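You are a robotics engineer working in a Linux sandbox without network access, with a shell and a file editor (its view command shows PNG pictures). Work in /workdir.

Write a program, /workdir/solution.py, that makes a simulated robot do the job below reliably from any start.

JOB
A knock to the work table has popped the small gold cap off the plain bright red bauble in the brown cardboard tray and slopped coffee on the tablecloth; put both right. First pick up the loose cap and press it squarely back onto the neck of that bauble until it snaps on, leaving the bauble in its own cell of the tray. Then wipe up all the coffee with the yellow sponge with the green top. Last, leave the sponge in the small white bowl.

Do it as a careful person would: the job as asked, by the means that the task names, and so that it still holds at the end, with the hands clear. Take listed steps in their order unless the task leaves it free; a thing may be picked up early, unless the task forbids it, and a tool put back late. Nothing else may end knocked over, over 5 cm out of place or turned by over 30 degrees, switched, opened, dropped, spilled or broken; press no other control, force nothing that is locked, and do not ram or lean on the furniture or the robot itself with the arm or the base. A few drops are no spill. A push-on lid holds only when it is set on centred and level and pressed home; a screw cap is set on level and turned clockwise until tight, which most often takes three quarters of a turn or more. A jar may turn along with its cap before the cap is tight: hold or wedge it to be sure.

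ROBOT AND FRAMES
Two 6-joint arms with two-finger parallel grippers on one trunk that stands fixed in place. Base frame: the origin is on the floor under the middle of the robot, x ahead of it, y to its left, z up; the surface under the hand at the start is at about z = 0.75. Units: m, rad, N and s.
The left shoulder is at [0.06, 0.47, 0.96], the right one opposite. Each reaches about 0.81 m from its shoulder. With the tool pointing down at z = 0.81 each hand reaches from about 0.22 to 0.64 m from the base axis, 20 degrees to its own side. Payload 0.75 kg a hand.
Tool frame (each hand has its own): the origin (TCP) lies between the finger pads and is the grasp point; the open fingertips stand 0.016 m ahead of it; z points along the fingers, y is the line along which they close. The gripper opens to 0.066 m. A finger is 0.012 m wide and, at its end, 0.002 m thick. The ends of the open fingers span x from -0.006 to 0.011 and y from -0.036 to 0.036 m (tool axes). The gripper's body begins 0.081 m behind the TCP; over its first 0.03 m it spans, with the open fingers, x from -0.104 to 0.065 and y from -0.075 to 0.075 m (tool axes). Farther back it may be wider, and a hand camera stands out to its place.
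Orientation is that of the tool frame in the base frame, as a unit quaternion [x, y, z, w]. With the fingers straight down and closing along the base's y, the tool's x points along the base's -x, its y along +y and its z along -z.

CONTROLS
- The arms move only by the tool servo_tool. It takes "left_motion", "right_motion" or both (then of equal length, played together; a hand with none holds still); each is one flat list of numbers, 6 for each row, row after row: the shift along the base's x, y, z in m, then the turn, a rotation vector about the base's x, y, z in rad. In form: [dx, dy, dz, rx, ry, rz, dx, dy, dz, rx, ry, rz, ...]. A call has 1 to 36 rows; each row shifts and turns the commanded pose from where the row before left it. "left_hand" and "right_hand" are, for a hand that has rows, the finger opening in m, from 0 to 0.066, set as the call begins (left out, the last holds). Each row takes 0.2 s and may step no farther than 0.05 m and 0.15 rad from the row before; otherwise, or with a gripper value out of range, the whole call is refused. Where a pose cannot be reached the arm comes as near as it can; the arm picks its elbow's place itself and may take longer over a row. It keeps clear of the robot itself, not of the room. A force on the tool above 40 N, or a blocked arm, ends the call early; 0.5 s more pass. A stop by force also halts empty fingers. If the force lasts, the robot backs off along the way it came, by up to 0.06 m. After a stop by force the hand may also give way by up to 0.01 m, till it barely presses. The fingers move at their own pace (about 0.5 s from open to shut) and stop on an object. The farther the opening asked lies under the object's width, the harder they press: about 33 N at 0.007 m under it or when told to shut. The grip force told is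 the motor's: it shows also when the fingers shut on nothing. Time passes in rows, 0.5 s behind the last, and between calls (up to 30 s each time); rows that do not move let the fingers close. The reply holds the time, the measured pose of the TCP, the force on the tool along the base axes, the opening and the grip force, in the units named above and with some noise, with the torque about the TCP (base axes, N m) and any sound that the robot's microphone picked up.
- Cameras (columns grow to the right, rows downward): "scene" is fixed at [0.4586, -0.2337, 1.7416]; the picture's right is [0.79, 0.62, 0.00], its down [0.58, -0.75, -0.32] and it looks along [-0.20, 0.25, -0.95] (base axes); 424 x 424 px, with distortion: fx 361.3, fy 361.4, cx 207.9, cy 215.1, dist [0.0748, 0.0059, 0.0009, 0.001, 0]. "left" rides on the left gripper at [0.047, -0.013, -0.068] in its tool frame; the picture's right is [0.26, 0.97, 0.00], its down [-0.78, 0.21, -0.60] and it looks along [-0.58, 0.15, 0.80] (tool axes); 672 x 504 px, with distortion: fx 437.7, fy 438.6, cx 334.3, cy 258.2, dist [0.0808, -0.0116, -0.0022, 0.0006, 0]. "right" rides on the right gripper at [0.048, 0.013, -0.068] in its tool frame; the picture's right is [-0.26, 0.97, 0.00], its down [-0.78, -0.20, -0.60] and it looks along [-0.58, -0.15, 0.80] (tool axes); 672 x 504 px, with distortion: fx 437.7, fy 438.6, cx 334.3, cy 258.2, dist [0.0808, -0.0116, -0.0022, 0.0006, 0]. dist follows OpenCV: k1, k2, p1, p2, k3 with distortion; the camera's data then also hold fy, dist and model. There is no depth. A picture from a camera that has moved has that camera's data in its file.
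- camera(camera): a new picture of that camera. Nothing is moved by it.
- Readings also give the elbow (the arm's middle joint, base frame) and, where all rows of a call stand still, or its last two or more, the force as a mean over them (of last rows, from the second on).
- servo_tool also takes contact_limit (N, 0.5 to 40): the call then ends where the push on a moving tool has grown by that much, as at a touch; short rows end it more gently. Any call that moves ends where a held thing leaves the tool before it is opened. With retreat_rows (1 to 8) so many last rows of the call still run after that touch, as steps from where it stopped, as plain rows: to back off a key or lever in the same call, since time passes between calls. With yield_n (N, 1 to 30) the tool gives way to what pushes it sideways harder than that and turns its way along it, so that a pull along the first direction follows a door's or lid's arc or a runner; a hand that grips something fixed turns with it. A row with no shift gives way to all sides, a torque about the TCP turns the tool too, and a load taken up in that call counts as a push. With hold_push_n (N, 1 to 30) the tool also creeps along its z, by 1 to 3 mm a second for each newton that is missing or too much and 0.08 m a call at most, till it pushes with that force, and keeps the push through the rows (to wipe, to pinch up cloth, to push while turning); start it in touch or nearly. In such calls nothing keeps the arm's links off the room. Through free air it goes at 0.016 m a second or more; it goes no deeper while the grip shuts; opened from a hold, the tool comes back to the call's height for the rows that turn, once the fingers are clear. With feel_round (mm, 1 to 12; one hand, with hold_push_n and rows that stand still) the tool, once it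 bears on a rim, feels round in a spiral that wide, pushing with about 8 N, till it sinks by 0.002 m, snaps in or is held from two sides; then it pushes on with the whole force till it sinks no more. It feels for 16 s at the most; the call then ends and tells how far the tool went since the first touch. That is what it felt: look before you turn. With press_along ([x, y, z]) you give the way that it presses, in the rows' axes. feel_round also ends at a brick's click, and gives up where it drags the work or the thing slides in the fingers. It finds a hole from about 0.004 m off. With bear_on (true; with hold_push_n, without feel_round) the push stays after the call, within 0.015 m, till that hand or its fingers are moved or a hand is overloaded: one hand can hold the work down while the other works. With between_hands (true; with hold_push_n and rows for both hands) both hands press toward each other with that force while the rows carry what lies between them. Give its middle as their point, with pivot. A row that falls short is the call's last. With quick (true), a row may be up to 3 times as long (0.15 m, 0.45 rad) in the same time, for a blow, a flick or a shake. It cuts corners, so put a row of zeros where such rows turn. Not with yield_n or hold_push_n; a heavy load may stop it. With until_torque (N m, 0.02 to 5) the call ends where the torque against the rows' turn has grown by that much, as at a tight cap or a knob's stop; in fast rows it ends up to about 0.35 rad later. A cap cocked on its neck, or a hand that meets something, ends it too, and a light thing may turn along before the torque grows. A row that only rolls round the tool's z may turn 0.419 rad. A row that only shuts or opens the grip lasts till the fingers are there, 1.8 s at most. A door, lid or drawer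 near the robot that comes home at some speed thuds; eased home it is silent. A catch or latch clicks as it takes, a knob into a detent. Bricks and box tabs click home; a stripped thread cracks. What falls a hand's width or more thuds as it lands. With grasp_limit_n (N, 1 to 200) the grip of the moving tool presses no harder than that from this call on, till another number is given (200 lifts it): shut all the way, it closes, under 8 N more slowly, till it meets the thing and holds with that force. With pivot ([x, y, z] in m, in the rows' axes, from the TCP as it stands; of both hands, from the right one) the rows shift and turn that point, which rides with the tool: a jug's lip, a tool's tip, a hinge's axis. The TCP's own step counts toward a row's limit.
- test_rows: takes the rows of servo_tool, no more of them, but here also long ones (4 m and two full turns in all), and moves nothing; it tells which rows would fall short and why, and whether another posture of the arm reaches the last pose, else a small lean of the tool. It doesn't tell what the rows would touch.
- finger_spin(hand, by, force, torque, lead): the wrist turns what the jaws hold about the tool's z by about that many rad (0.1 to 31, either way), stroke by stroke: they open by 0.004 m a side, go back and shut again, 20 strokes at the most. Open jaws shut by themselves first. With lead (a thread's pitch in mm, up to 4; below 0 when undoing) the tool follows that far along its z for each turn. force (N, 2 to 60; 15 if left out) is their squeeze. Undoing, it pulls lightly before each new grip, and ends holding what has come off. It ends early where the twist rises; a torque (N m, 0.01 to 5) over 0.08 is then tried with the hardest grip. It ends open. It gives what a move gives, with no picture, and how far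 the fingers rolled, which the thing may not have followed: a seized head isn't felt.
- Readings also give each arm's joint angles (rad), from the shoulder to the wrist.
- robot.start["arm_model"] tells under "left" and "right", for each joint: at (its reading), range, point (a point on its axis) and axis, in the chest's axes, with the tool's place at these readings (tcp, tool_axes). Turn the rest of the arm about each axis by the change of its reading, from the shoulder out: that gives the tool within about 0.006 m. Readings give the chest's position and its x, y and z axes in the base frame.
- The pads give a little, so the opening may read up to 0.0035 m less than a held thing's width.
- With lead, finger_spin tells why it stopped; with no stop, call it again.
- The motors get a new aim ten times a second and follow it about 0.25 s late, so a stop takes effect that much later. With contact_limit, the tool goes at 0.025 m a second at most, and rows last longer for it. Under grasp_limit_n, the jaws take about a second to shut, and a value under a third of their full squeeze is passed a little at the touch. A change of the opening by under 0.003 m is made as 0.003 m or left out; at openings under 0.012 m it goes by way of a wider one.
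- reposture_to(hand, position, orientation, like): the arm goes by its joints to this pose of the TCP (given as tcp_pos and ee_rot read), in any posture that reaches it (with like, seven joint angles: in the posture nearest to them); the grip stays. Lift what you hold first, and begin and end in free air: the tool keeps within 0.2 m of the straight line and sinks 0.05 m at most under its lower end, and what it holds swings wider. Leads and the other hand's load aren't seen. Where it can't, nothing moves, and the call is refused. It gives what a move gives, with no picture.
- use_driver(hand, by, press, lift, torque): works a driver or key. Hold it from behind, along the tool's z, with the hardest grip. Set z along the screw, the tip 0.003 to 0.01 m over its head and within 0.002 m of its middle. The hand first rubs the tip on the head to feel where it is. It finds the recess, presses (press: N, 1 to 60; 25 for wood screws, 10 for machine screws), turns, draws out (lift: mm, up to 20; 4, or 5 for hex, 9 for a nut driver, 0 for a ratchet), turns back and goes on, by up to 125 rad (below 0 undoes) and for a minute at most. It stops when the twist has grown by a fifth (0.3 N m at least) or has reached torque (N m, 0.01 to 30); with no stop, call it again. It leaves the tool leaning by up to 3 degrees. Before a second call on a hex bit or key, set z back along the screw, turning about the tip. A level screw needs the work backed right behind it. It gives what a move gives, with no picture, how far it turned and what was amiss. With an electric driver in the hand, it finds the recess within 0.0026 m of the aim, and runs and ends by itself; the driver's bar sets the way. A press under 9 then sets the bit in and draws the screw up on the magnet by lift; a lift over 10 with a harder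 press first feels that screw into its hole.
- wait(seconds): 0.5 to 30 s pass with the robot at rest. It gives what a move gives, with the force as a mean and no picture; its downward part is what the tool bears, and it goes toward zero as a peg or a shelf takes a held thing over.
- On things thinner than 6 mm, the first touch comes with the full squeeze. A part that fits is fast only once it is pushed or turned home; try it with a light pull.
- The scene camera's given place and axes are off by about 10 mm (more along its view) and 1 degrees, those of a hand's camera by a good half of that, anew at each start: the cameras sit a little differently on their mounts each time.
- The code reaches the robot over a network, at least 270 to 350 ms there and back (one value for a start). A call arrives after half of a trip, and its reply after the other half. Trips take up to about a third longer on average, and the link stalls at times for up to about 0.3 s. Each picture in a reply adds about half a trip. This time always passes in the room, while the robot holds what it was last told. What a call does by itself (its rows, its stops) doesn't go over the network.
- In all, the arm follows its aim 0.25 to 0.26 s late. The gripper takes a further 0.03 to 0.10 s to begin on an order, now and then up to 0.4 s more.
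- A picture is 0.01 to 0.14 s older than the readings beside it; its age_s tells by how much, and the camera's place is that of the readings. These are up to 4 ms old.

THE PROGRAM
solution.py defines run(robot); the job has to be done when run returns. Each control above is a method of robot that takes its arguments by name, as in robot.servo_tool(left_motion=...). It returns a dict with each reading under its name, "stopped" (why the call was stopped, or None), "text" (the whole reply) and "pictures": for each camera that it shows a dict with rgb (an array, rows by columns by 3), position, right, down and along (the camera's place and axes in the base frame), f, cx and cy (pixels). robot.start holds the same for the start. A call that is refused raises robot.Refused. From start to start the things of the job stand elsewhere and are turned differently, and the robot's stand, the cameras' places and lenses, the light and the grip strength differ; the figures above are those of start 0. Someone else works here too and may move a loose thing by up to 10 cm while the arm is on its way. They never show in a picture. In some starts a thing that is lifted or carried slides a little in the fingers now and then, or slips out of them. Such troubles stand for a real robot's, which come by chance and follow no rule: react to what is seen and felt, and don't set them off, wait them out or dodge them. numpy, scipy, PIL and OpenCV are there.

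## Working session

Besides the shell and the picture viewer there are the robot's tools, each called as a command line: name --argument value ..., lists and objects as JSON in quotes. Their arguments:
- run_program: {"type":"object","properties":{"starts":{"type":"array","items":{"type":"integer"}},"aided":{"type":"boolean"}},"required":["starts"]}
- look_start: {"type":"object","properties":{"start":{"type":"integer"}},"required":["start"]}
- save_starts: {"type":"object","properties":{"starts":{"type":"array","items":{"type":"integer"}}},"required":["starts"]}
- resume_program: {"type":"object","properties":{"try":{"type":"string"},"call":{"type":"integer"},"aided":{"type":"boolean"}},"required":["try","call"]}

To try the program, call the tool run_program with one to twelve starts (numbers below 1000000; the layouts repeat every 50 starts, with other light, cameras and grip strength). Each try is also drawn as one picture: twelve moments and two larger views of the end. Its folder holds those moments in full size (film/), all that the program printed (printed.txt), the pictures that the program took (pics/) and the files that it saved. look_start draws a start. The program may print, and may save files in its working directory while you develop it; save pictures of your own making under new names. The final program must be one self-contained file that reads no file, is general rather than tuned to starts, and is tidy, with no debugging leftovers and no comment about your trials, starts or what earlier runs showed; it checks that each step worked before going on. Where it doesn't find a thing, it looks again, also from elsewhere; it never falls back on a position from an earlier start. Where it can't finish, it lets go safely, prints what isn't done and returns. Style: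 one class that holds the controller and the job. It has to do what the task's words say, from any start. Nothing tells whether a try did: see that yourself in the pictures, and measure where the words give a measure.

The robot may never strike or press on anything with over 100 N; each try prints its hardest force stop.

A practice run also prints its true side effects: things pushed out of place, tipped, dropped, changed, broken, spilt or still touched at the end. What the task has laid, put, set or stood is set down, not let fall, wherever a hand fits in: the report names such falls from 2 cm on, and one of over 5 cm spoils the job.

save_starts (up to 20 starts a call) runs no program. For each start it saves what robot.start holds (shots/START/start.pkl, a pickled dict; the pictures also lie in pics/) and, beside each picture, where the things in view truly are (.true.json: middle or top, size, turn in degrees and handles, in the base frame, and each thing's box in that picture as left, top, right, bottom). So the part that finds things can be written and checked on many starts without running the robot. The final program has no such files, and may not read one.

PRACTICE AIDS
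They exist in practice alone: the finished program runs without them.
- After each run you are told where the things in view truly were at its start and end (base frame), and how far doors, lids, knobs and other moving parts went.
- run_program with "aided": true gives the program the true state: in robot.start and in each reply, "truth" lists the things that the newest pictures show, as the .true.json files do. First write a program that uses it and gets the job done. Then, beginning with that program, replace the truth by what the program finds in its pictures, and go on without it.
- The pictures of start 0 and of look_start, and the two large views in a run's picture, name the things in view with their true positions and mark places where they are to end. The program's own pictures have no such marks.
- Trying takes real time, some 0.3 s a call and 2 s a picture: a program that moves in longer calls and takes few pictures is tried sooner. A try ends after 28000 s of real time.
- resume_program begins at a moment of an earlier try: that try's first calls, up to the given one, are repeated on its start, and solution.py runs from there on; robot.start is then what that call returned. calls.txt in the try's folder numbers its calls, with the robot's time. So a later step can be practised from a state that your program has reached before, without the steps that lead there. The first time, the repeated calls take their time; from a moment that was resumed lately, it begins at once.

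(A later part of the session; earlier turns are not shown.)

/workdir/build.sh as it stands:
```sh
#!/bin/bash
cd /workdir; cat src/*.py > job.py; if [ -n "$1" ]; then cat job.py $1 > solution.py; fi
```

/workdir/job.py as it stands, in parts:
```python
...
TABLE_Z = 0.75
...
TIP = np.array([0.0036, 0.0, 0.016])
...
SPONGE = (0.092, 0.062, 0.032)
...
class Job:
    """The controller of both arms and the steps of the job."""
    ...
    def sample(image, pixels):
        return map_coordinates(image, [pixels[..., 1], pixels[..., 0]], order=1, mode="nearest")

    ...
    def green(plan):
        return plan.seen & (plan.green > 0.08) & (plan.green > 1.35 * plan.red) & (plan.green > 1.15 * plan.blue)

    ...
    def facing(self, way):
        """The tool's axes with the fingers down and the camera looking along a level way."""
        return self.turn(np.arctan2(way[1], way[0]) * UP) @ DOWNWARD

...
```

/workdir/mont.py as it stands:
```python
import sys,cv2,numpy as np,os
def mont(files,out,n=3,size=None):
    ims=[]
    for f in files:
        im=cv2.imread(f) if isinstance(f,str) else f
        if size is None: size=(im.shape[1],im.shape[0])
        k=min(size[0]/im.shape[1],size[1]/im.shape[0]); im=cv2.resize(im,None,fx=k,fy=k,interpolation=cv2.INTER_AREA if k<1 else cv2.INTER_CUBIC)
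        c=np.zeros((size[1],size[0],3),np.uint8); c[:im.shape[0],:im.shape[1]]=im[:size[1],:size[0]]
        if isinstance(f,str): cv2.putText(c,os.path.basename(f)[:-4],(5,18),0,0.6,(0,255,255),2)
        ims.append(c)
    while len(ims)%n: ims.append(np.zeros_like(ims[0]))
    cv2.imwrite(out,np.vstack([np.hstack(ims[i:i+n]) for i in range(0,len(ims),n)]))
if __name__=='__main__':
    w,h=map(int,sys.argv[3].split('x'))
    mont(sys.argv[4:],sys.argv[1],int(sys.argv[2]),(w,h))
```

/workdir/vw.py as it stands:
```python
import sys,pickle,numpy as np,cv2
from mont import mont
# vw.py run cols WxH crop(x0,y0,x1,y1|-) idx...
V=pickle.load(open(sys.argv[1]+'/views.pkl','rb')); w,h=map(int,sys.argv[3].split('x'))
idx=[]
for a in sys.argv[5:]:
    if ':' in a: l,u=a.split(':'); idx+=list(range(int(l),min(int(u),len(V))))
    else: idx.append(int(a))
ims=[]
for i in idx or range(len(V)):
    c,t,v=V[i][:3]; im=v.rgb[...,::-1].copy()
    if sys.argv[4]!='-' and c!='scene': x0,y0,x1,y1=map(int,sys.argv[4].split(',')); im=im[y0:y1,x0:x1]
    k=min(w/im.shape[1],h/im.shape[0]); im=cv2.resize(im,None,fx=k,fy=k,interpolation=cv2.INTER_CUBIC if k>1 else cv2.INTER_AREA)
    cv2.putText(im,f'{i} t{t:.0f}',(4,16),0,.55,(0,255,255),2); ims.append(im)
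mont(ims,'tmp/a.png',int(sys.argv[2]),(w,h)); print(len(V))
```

resume_program --try "030_start45" --call 53 --aided true

```text
start 45: the program ran to its end; ended at 166 s after 16 calls; force stops 0; side effects: none; picture: runs/035_start45/film.png
truly, at the start (base frame, m): plain bauble middle [0.424, 0.328, 0.786], turned -90.0 degrees; sponge middle [0.373, -0.165, 0.766]; weighing bowl middle [0.514, -0.217, 0.774], turned -4.0 degrees; bauble cap middle [0.424, 0.256, 0.823], turned -90.0 degrees; bauble cap middle [0.424, 0.184, 0.823], turned -90.0 degrees; bauble cap middle [0.424, 0.112, 0.823], turned -90.0 degrees; plain bauble middle [0.424, 0.256, 0.786], turned -90.0 degrees; bauble cap middle [0.496, 0.256, 0.823], turned -90.0 degrees; plain bauble middle [0.424, 0.184, 0.786], turned -90.0 degrees; bauble cap middle [0.496, 0.184, 0.823], turned -90.0 degrees; bauble cap middle [0.496, 0.328, 0.823], turned -90.0 degrees; plain bauble middle [0.424, 0.112, 0.786], turned -90.0 degrees; plain bauble middle [0.496, 0.256, 0.786], turned -90.0 degrees; plain bauble middle [0.496, 0.184, 0.786], turned -90.0 degrees; bauble tray middle [0.46, 0.22, 0.764], turned -90.0 degrees; plain bauble middle [0.496, 0.328, 0.786], turned -90.0 degrees
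truly, at the end (base frame, m): plain bauble middle [0.424, 0.328, 0.786], turned -90.0 degrees; sponge middle [0.514, -0.228, 0.801]; weighing bowl middle [0.507, -0.218, 0.774], turned -7.0 degrees; kitchen scale tare button middle [0.589, -0.105, 0.769], slid to -0.0 (shut 0.0, open 0.002); transfer sheet middle [0.62, -0.23, 0.751], its own corners [[0.575, -0.185, 0.75], [0.575, -0.275, 0.75], [0.665, -0.275, 0.75], [0.665, -0.185, 0.75]], 100% lying open; rubber stamp middle [0.59, -0.34, 0.789], turned -90.0 degrees; kitchen scale middle [0.675, -0.05, 0.759], turned -90.0 degrees; ink pad middle [0.73, -0.34, 0.758], turned -90.0 degrees; bauble cap middle [0.424, 0.112, 0.823], turned -90.0 degrees; plain bauble middle [0.424, 0.112, 0.786], turned -90.0 degrees; bauble cap middle [0.34, 0.07, 0.759], turned -90.0 degrees; gift card middle [0.595, -0.46, 0.75], turned -90.0 degrees; turntable switch middle [0.579, 0.157, 0.767], slid to 0.0 (shut 0.0, open 0.014); bauble cap middle [0.496, 0.184, 0.823], turned -90.0 degrees; bauble cap middle [0.424, 0.184, 0.823], turned -90.0 degrees; bauble cap middle [0.496, 0.328, 0.823], turned -90.0 degrees
truly, parts that move: kitchen scale tare button slides from 0 (shut) to 2 (open) mm: -0 at the start, -0 to -0 on the way, -0 at the end; turntable switch slides from 0 (shut) to 14 (open) mm: 0 at the start, 0 to 0 on the way, 0 at the end
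```

```bash
cd /workdir; cat runs/035_start45/log.txt | sed 's/ w 6.*//; s/right ..(.sponge.,//' | cut -c1-110; python vw.py runs/035_start45 4 400x300 - 
```

```text
t148    . r [ 514.4 -230.9  791.3] F [ 2.2  0.1 -2.5]
t148   look 0 right [('sponge', [0.516, -0.231, 0.802], None)]
t151    . r [ 509.9 -223.1  795.7] F [ 4.5  4.5 -1.4]
t151   look 1 right [('sponge', [0.514, -0.229, 0.802], None)]
t154    . r [ 505.1 -215.   799.8] F [ 2.2  3.1 -1.6]
t154   look 2 right [('sponge', [0.515, -0.228, 0.8], None)]
t157    . r [ 502.5 -205.6  806.1] F [10.   9.5 -1.4]
t157   look 3 right [('sponge', [0.514, -0.228, 0.801], None)]
t160    . r [ 497.9 -198.4  810.4] F [ 8.7  8.7 -2.2]
t160   look 4 right [('sponge', [0.514, -0.228, 0.801], None)]
t163    . r [ 494.4 -190.2  817. ] F [ 6.3  7.  -1.7]
t163   look 5 right [('sponge', [0.514, -0.228, 0.801], None)]
t166    . r [ 491.9 -185.9  857.6] F [ 5.6  7.4 -1.7]
t166   look 6 right [('sponge', [0.514, -0.228, 0.801], None)]
7
```

View /workdir/tmp/a.png

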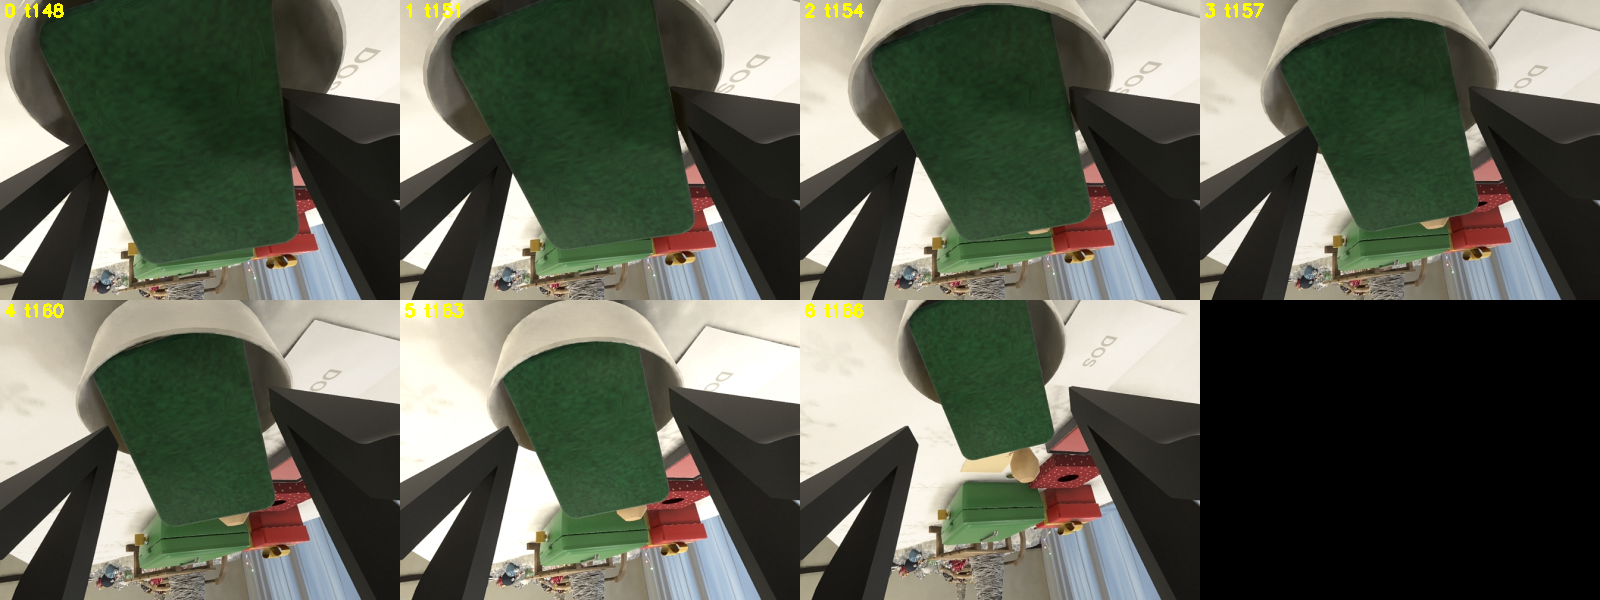

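```bash
cd /workdir
cat >> src/34_sponge_fit.py <<'E'
    def dents(self, view):
        """How deeply each finger bends the outline of the sponge's top, on the tool's -y and +y side."""
        tip, frame = view.tcp + view.tool @ TIP, self.facing(-view.tool[:, 0])
        plan = self.plan(view, TABLE_Z + SPONGE[2], 0.0005, tip[:2], (0.06, 0.06))
        along = np.arange(-0.030, 0.0301, 0.002)
        depths = []
        for side in (-1, 1):
            across = side * np.arange(0.020, 0.038, 0.00025)
            places = tip + along[:, None, None] * frame[:, 0] + across[:, None] * frame[:, 1]
            cells = (places - plan.points[0, 0])[..., 1::-1] / plan.step
            edge = self.sample(self.green(plan) * 1.0, cells).sum(1) * 0.00025
            ends = np.abs(along) > 0.019
            line = np.polyval(np.polyfit(along[ends], edge[ends], 1), along)
            depths.append(np.mean((line - edge)[np.abs(along) < 0.011]))
        return np.array(depths)

E
./build.sh; cat > t20.py <<'E'
import pickle,numpy as np,job
J=job.Job.__new__(job.Job)
np.set_printoptions(precision=2,suppress=True)
for run,idx in (('033_start27',[2,3,4,5,7,8,9,10,12,13,14,15,17,18,19,20]),('031_start37',[12,13,14,15]),('031_start27',[11,12,13,14]),('030_start27',[11,15,19]),('026_start0',[11]),('026_start7',[11]),('030_start45',[13])):
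    V=pickle.load(open(f'runs/{run}/views.pkl','rb'))
    print(run,[(i,tuple(np.round(J.dents(V[i][2])*1e3,1).tolist())) for i in idx])
E
python t20.py
```

```text
033_start27 [(2, (3.8, -0.8)), (3, (3.1, -0.5)), (4, (4.8, -0.7)), (5, (3.5, -0.9)), (7, (2.0, -0.4)), (8, (2.4, -0.7)), (9, (1.3, 0.1)), (10, (2.3, -0.5)), (12, (2.6, -0.7)), (13, (1.3, 0.4)), (14, (3.1, -0.9)), (15, (2.2, -0.5)), (17, (1.1, 1.8)), (18, (3.2, 0.6)), (19, (0.8, 1.5)), (20, (2.2, 0.9))]
031_start37 [(12, (0.0, -2.6)), (13, (0.3, -1.5)), (14, (2.8, 3.1)), (15, (6.1, 7.2))]
031_start27 [(11, (-0.0, -2.0)), (12, (-0.0, -1.2)), (13, (2.4, 1.0)), (14, (5.8, 2.1))]
030_start27 [(11, (4.7, 6.9)), (15, (4.3, 7.2)), (19, (5.0, 2.7))]
026_start0 [(11, (5.4, 1.3))]
026_start7 [(11, (5.1, 2.5))]
030_start45 [(13, (7.2, 0.9))]
```

```bash
cd /workdir && ls && wc -l src/* && cat build.sh devall.py devx.py
```

```text
an1.py
an2.py
an3.py
an4.py
an5.py
an6.py
base.py
build.sh
dev.py
devall.py
devbase.py
devcap.py
devprobe.py
devres.py
devres2.py
devrun.py
devsp.py
devtouch.py
devx.py
fing1.py
fing2.py
geo.py
job.py
kin.py
lg.sh
mont.py
over.py
pics
runs
sheet.py
sheet2.py
shots
solution.py
src
start0
t1.py
t10.py
t11.py
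t12.py
t13.py
t14.py
t15.py
t16.py
t17.py
t18.py
t19.py
t2.py
t20.py
t3.py
t4.py
t5.py
t6.py
t7.py
t8.py
t9.py
tab.py
tmp
vw.py
   53 src/00_head.py
   48 src/05_init.py
   92 src/10_geom.py
  190 src/15_arm.py
  130 src/20_calib.py
  130 src/25_plan.py
  150 src/30_close.py
   44 src/32_held.py
   38 src/34_sponge_fit.py
  101 src/38_seek.py
  209 src/40_cap.py
  161 src/50_sponge.py
 1346 total
#!/bin/bash
cd /workdir; cat src/*.py > job.py; if [ -n "$1" ]; then cat job.py $1 > solution.py; fi
import traceback
def run(robot):
    J=Dev(robot)
    try: drive(J,robot)
    except Exception as e: J.say('CRASH',traceback.format_exc()); print('CRASH',repr(e))
    finally: J.dump()
def drive(J,robot):
    h='right'; J.lose_aim(h)
    tip,ax=J.pose(h); way=J.unit(-ax[:,0]*[1,1,0])
    J.let_go(h); J.look(h)
    for i in range(1,6):
        J.move(h,tip+i*(-.009*way+.005*UP),ax,.004,learn=False); J.look(h)
    J.move(h,tip-.05*way+.07*UP,ax); J.look(h)
```

```bash
cd /workdir && cat src/00_head.py src/05_init.py src/10_geom.py src/15_arm.py
```

```text
"""Cap the red bauble, wipe up the coffee and leave the sponge in the bowl."""
from itertools import chain, cycle
from types import SimpleNamespace

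import cv2
import numpy as np
from scipy.ndimage import binary_fill_holes, gaussian_filter, map_coordinates
from scipy.optimize import least_squares
from scipy.spatial import cKDTree
from scipy.spatial.transform import Rotation

UP = np.array([0.0, 0.0, 1.0])
AHEAD = np.array([1.0, 0.0, 0.0])
NOWHERE = np.zeros(3)
DOWNWARD = np.diag([-1.0, 1.0, -1.0])
JOINTS = [0, 1, 3, 4, 5, 6]
TABLE_Z = 0.75

# The fingers in the tool frame; y counts outward from a pad's face.
TIP = np.array([0.0036, 0.0, 0.016])
FINGER_EDGES = (
    ((0.0095, 0.0042, 0.0110), (0.0142, 0.0142, -0.0120)),
    ((0.0072, -0.0001, 0.0160), (0.0000, -0.0001, 0.0160)),
    ((-0.0020, 0.0001, 0.0140), (-0.0129, 0.0031, -0.0160)),
)
PLAY = np.array([0.003, 0.015, 0.009, 0.003, 0.005, 0.003])
STIFFNESS = np.array([120.0, 200.0, 260.0, 40.0, 37.0, 40.0])
OPEN = 0.066
REACH = 0.585
TRAVEL_Z = 0.88

CAP_RADIUS = 0.008
CAP_HEIGHT = 0.0085
PETAL_RADIUS = 0.009
PETAL_DROP = 0.003
BALL_RADIUS = 0.030
BALL_Z = 0.784
NECK_RISE = 0.035
CROWN_RISE = 0.033
NECK_RADIUS = 0.0066
BORE_RADIUS = 0.00615
AIMS = [(x, 0.0, 0.0) for x in (-0.0008, -0.0008, -0.0015, 0.0, -0.0008, 0.0007, -0.0022)]
SPONGE = (0.092, 0.062, 0.032)
SPONGE_HOLD = 0.008
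SQUEEZE = 0.030
SLANT = 0.48
BOWL_RADIUS = 0.050
BOWL_HEIGHT = 0.049


class Job:
    """The controller of both arms and the steps of the job."""

    def __init__(self, robot):
        self.robot = robot
        self.now = dict(robot.start)
        self.arms = {hand: self.make_arm(hand) for hand in ("left", "right")}
        self.ball = self.arms["left"].tcp
        self.cap = None
        self.aims = cycle(np.array(AIMS))
        self.table = None
        self.bowl = None
        self.snapped = False

    def run(self):
        steps = {"the cap is not on the bauble": self.cap_bauble,
                 "the coffee is not all wiped up": self.wipe_up,
                 "the sponge is not in the bowl": self.stow_sponge}
        undone = list(steps)
        try:
            for step in steps.values():
                step()
                undone.pop(0)
        except (RuntimeError, self.robot.Refused) as trouble:
            print(f"Not done: {undone[0]} ({trouble})", *undone[1:], sep="; ")
        else:
            print("Done: the cap is on, the coffee is wiped up and the sponge is in the bowl.")
        self.clear_hands()

    def clear_hands(self):
        """Set down on bare cloth whatever is still held, and stand aside."""
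        for hand, arm in self.arms.items():
            if arm.laden:
                self.lose_aim(hand)
                self.set_down(hand, self.pose(hand)[0])
            self.stand_aside(hand)

    def make_arm(self, hand):
        start = self.robot.start
        model, chest = start["arm_model"][hand], np.array(start["chest position"])
        position, axes = self.reading(hand)
        view = self.as_view(start["pictures"][hand])
        mount = (axes.T @ view.axes, (view.eye - position) @ axes)
        return SimpleNamespace(
            zero=np.array(model["at"])[JOINTS], points=np.array(model["point"])[JOINTS] + chest,
            hinges=self.unit(np.array(model["axis"])[JOINTS]), tcp=np.array(model["tcp"]) + chest,
            tool=Rotation.from_matrix(np.array(model["tool_axes"]).T).as_matrix(),
            aim=(position, axes), lag=np.c_[np.zeros(6), PLAY],
            doubt=np.tile(np.diag([0.008, 0.002]) ** 2, (6, 1, 1)),
            given_mount=mount, mount=mount, mount_views=[], fix=np.eye(3), laden=False)

    # ------------------------------------------------------------ geometry

    @staticmethod
    def turn(vector):
        return Rotation.from_rotvec(vector).as_matrix()

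    @staticmethod
    def turn_of(matrix):
        return Rotation.from_matrix(matrix).as_rotvec()

    @staticmethod
    def unit(vector):
        vector = np.asarray(vector, float)
        return vector / np.maximum(np.linalg.norm(vector, axis=-1, keepdims=True), 1e-12)

    def swing(self, source, goal):
        """The shortest turn that takes one direction to another."""
        source, goal = self.unit(source), self.unit(goal)
        axis = np.cross(source, goal)
        return self.turn(self.unit(axis) * np.arctan2(np.linalg.norm(axis), source @ goal))

    def ring(self, centre, axis, radius, count=48):
        angle = np.linspace(0, 2 * np.pi, count, endpoint=False)
        flat = np.c_[np.cos(angle), np.sin(angle), np.zeros(count)]
        return centre + radius * flat @ self.swing(UP, axis).T

    @staticmethod
    def as_view(picture):
        lens = np.array([[picture["f"], 0, picture["cx"]],
                         [0, picture.get("fy", picture["f"]), picture["cy"]], [0, 0, 1.0]])
        axes = np.array([picture["right"], picture["down"], picture["along"]], float).T
        return SimpleNamespace(rgb=np.asarray(picture["rgb"]), lens=lens,
                               dist=np.array(picture.get("dist", np.zeros(5)), float),
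                               axes=Rotation.from_matrix(axes).as_matrix(),
                               eye=np.array(picture["position"], float))

    @staticmethod
    def pixels(view, points):
        local = (np.asarray(points, float) - view.eye) @ view.axes
        depth = np.maximum(local[..., 2], 1e-3)
        x, y = np.clip(local[..., 0] / depth, -2, 2), np.clip(local[..., 1] / depth, -2, 2)
        k1, k2, p1, p2, k3 = view.dist
        r2 = x * x + y * y
        bounded = np.minimum(r2, 2.0)
        gain = 1 + bounded * (k1 + bounded * (k2 + bounded * k3))
        bent = np.stack([x * gain + 2 * p1 * x * y + p2 * (r2 + 2 * x * x),
                         y * gain + 2 * p2 * x * y + p1 * (r2 + 2 * y * y)], -1)
        return bent * np.diag(view.lens)[:2] + view.lens[:2, 2]

    def rays(self, view, pixels):
        flat = cv2.undistortPoints(np.array(pixels, float).reshape(-1, 1, 2), view.lens, view.dist)[:, 0]
        return self.unit(np.c_[flat, np.ones(len(flat))]) @ view.axes.T

    def on_plane(self, view, pixels, height):
        rays = self.rays(view, pixels)
        return view.eye + rays * (height - view.eye[2]) / np.minimum(rays[:, 2:], -1e-3)

    @staticmethod
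    def sample(image, pixels):
        return map_coordinates(image, [pixels[..., 1], pixels[..., 0]], order=1, mode="nearest")

    @staticmethod
    def in_picture(view, pixels, margin=0):
        rows, columns = view.rgb.shape[:2]
        return np.all((pixels >= margin) & (pixels <= [columns - 1 - margin, rows - 1 - margin]), axis=-1)

    def seek_edges(self, image, pixels, normals, reach):
        """Where the image rises most steeply along each normal, and how steeply."""
        steps = np.arange(-reach - 1.5, reach + 1.51, 0.25)
        profile = self.sample(image, pixels[:, None] + steps[None, :, None] * normals[:, None])
        slope = np.gradient(profile, 0.25, axis=1)
        peak = np.where(np.abs(steps) <= reach, slope, -np.inf).argmax(1)
        steepest = slope[np.arange(len(peak)), peak]
        weight = np.maximum(slope - 0.5 * steepest[:, None], 0) * (np.abs(steps - steps[peak, None]) <= 1.5)
        offset = (weight * steps).sum(1) / np.maximum(weight.sum(1), 1e-9)
        return pixels + offset[:, None] * normals, steepest

    def outward(self, outline):
        """The outward normals of a closed, convex outline."""
        along = np.roll(outline, -1, 0) - np.roll(outline, 1, 0)
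        normals = self.unit(along[:, ::-1] * [1, -1])
        return normals * np.sign(np.sum(normals * (outline - outline.mean(0))))

    @staticmethod
    def blobs(mask, least, gap=3):
        """The connected parts of a mask as lists of pixels, the largest first."""
        kernel = cv2.getStructuringElement(cv2.MORPH_ELLIPSE, (gap, gap))
        joined = cv2.morphologyEx(mask.astype(np.uint8), cv2.MORPH_CLOSE, kernel)
        count, labels, stats, _ = cv2.connectedComponentsWithStats(joined)
        order = sorted(range(1, count), key=lambda i: -stats[i, 4])
        return [np.argwhere(labels == i)[:, ::-1].astype(float) for i in order if stats[i, 4] >= least]

    # ------------------------------------------------------------- the arms

    def reading(self, hand):
        return (np.array(self.now[hand + "_tcp_pos"], float),
                Rotation.from_quat(self.now[hand + "_ee_rot"]).as_matrix())

    def pose(self, hand):
        """The fingertips' middle and the tool's axes, with the lean that the camera has shown."""
        position, axes = self.reading(hand)
        axes = self.arms[hand].fix @ axes
        return position + axes @ TIP, axes

    def opening(self, hand):
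        return self.now[hand + "_grip_width"]

    def forward(self, arm, angles):
        rotation, shift, hinges, points = np.eye(3), np.zeros(3), [], []
        for hinge, point, angle in zip(arm.hinges, arm.points, angles - arm.zero):
            hinge, point = rotation @ hinge, rotation @ point + shift
            step = self.turn(hinge * angle)
            rotation, shift = step @ rotation, step @ (shift - point) + point
            hinges.append(hinge)
            points.append(point)
        position = rotation @ arm.tcp + shift
        jacobian = np.vstack([np.cross(hinges, position - np.array(points)).T, np.array(hinges).T])
        return position, rotation @ arm.tool, jacobian

    def inverse(self, arm, position, axes, angles):
        for _ in range(12):
            here, facing, jacobian = self.forward(arm, angles)
            error = np.r_[position - here, self.turn_of(axes @ facing.T)]
            if np.abs(error).max() < 1e-6:
                break
            step = np.linalg.solve(jacobian.T @ jacobian + 1e-6 * np.eye(6), jacobian.T @ error)
            angles = angles + np.clip(step, -0.3, 0.3)
        return angles

    def joints(self, hand):
        coarse = np.array(self.now[hand + "_joint angles"], float)[JOINTS]
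        return self.inverse(self.arms[hand], *self.reading(hand), coarse)

    def send(self, hand, aims, **options):
        """Play a list of commanded poses; False if the robot ended the call early."""
        arm = self.arms[hand]
        rows = []
        for position, axes in aims:
            step = np.r_[position - arm.aim[0], self.turn_of(axes @ arm.aim[1].T)]
            parts = 1 + int(max(np.linalg.norm(step[:3]) / 0.049, np.linalg.norm(step[3:]) / 0.148))
            rows += [step / parts] * parts
            arm.aim = (position, axes)
        for first in range(0, len(rows), 36):
            motion = [float(value) for value in np.ravel(rows[first:first + 36])]
            self.now.update(self.robot.servo_tool(**{hand + "_motion": motion}, **options))
            self.snapped |= "snap" in self.now["text"].partition("heard:")[2]
            if self.now["stopped"]:
                self.lose_aim(hand)
                return False
        return True

    def lose_aim(self, hand):
        """After a stop the commanded pose is known only to lie near the tool."""
        arm = self.arms[hand]
        arm.aim = self.forward(arm, self.joints(hand) + arm.lag[:, 0])[:2]
        arm.doubt[:, 0, 0] += 0.012 ** 2

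    def steer(self, hand, path, learn=True, rest=True, **options):
        """Lead the joints along a path, each command ahead of its joint by that joint's friction."""
        arm = self.arms[hand]
        first = before = self.joints(hand)
        lead, aims = np.zeros(6), []
        for angles in path:
            lead, before = np.clip(lead + (angles - before) / 0.0007, -1, 1), angles
            aims.append(self.forward(arm, angles + arm.lag[:, 0] + lead * arm.lag[:, 1])[:2])
        if rest:
            aims += [aims[-1]] * 3 + [self.forward(arm, path[-1] + arm.lag[:, 0])[:2]]
        if not self.send(hand, aims, **options):
            return False
        travel = np.abs(path[-1] - first).max()
        arm.doubt += np.diag([0.0002 + 0.03 * travel, 0.0001 + 0.002 * travel]) ** 2
        for joint, miss in enumerate(path[-1] - self.joints(hand)):
            if learn and rest and abs(lead[joint]) > 0.9 and abs(miss) < 0.04:
                sense, doubt = np.array([1.0, lead[joint]]), arm.doubt[joint]
                gain = doubt @ sense / (sense @ doubt @ sense + (0.0018 + 0.01 * travel) ** 2)
                arm.lag[joint] += gain * miss
                doubt -= np.outer(gain, sense @ doubt)
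        arm.lag[:, 1] = np.clip(arm.lag[:, 1], 0.3 * PLAY, 1.8 * PLAY)
        return True

    def follow(self, hand, poses, **options):
        arm, path = self.arms[hand], [self.joints(hand)]
        for tip, axes in poses:
            path.append(self.inverse(arm, tip - axes @ TIP, arm.fix.T @ axes, path[-1]))
        return self.steer(hand, path[1:], **options)

    def line(self, start, goal, step):
        """Poses along a straight way that begins and ends gently."""
        shift, turn = goal[0] - start[0], self.turn_of(goal[1] @ start[1].T)
        count = 2 + int(max(np.linalg.norm(shift) / step, np.linalg.norm(turn) / 0.09))
        shares = (1 - np.cos(np.pi * np.arange(1, count + 1) / count)) / 2
        return [(start[0] + share * shift, self.turn(share * turn) @ start[1]) for share in shares]

    def move(self, hand, tip, axes=None, step=0.025, **options):
        start = self.pose(hand)
        goal = (np.array(tip, float), start[1] if axes is None else axes)
        return self.follow(hand, self.line(start, goal, step), **options)

    def settle(self, hand, tip, axes, tolerance, tries=5, **options):
        """Move again and again till the fingertips rest near enough to a place."""
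        for _ in range(tries):
            if not self.move(hand, tip, axes, **options):
                return False
            if np.linalg.norm(self.pose(hand)[0] - tip) < tolerance:
                break
        return True

    def travel(self, hand, tip, axes=DOWNWARD, **options):
        """Go up, across above everything on the table, and down."""
        start, goal = self.pose(hand), (np.array(tip, float), axes)
        if np.linalg.norm((goal[0] - start[0])[:2]) < 0.02:
            return self.move(hand, *goal, **options)
        corners = [(np.r_[place[:2], max(place[2], TRAVEL_Z)], facing) for place, facing in (start, goal)]
        stops = [start] + corners + [goal]
        legs = [leg for leg in zip(stops, stops[1:]) if np.linalg.norm(leg[0][0] - leg[1][0]) > 0]
        return self.follow(hand, [pose for leg in legs for pose in self.line(*leg, 0.025)], **options)

    def point(self, hand, offset):
        """The place of a point that rides with the fingertips, and how each joint moves it."""
        arm = self.arms[hand]
        position, axes, jacobian = self.forward(arm, self.joints(hand))
        lever = arm.fix @ axes @ (TIP + offset)
        return position + lever, jacobian[:3] + np.cross(jacobian[3:].T, lever).T

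    def dip(self, hand, offset, height, learn=False, **options):
        """Raise or lower a point by the shoulder alone, so that friction holds the other joints still."""
        angles = self.joints(hand)
        place, jacobian = self.point(hand, offset)
        change = np.eye(6)[1] * (height - place[2]) / jacobian[2, 1]
        return self.steer(hand, [angles + share * change for share in (0.25, 0.5, 0.75, 1)], learn=learn, **options)

    def press(self, hand, force):
        """Push against a force: each joint is asked for as much more as its share of that force bends it."""
        arm = self.arms[hand]
        bend = -force @ self.point(hand, NOWHERE)[1] / STIFFNESS
        bend[1] += arm.lag[1, 1] if force.any() else 0
        goal = self.forward(arm, self.joints(hand) + arm.lag[:, 0] + bend)[:2]
        return self.send(hand, self.line(arm.aim, goal, 1.0))

    def outreach(self, hand, place):
        """The level way from the shoulder to a place."""
        return (place - self.arms[hand].points[1]) * [1, 1, 0]

    def within(self, hand, place, reach):
        way = self.outreach(hand, place)
        return place - self.unit(way) * max(np.linalg.norm(way) - reach, 0)

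    def beyond(self, hand, place, reach):
        way = self.outreach(hand, place)
        return place + self.unit(way) * max(reach - np.linalg.norm(way), 0)

    def grip(self, hand, opening, force=None):
        options = {hand + "_hand": float(opening)}
        if force:
            options["grasp_limit_n"] = force
        self.send(hand, [self.arms[hand].aim] * (7 if force else 3), **options)
        return self.opening(hand)

    def let_go(self, hand, opening=OPEN):
        self.grip(hand, opening)
        self.arms[hand].laden = False

    def look(self, camera):
        return self.placed(self.robot.camera(camera=camera)["pictures"][camera], camera)

    def placed(self, picture, camera):
        """A picture with the best known place of its camera."""
        view = self.as_view(picture)
        if camera in self.arms:
            axes, eye = self.arms[camera].given_mount
            view.read_tool = view.axes @ axes.T
            view.tcp = view.eye - view.read_tool @ eye
            view.opening = self.opening(camera)
            self.relocate(view, camera)
        return view

    def relocate(self, view, hand):
        arm = self.arms[hand]
        view.tool = arm.fix @ view.read_tool
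        view.axes = view.tool @ arm.mount[0]
        view.eye = view.tcp + view.tool @ arm.mount[1]
```

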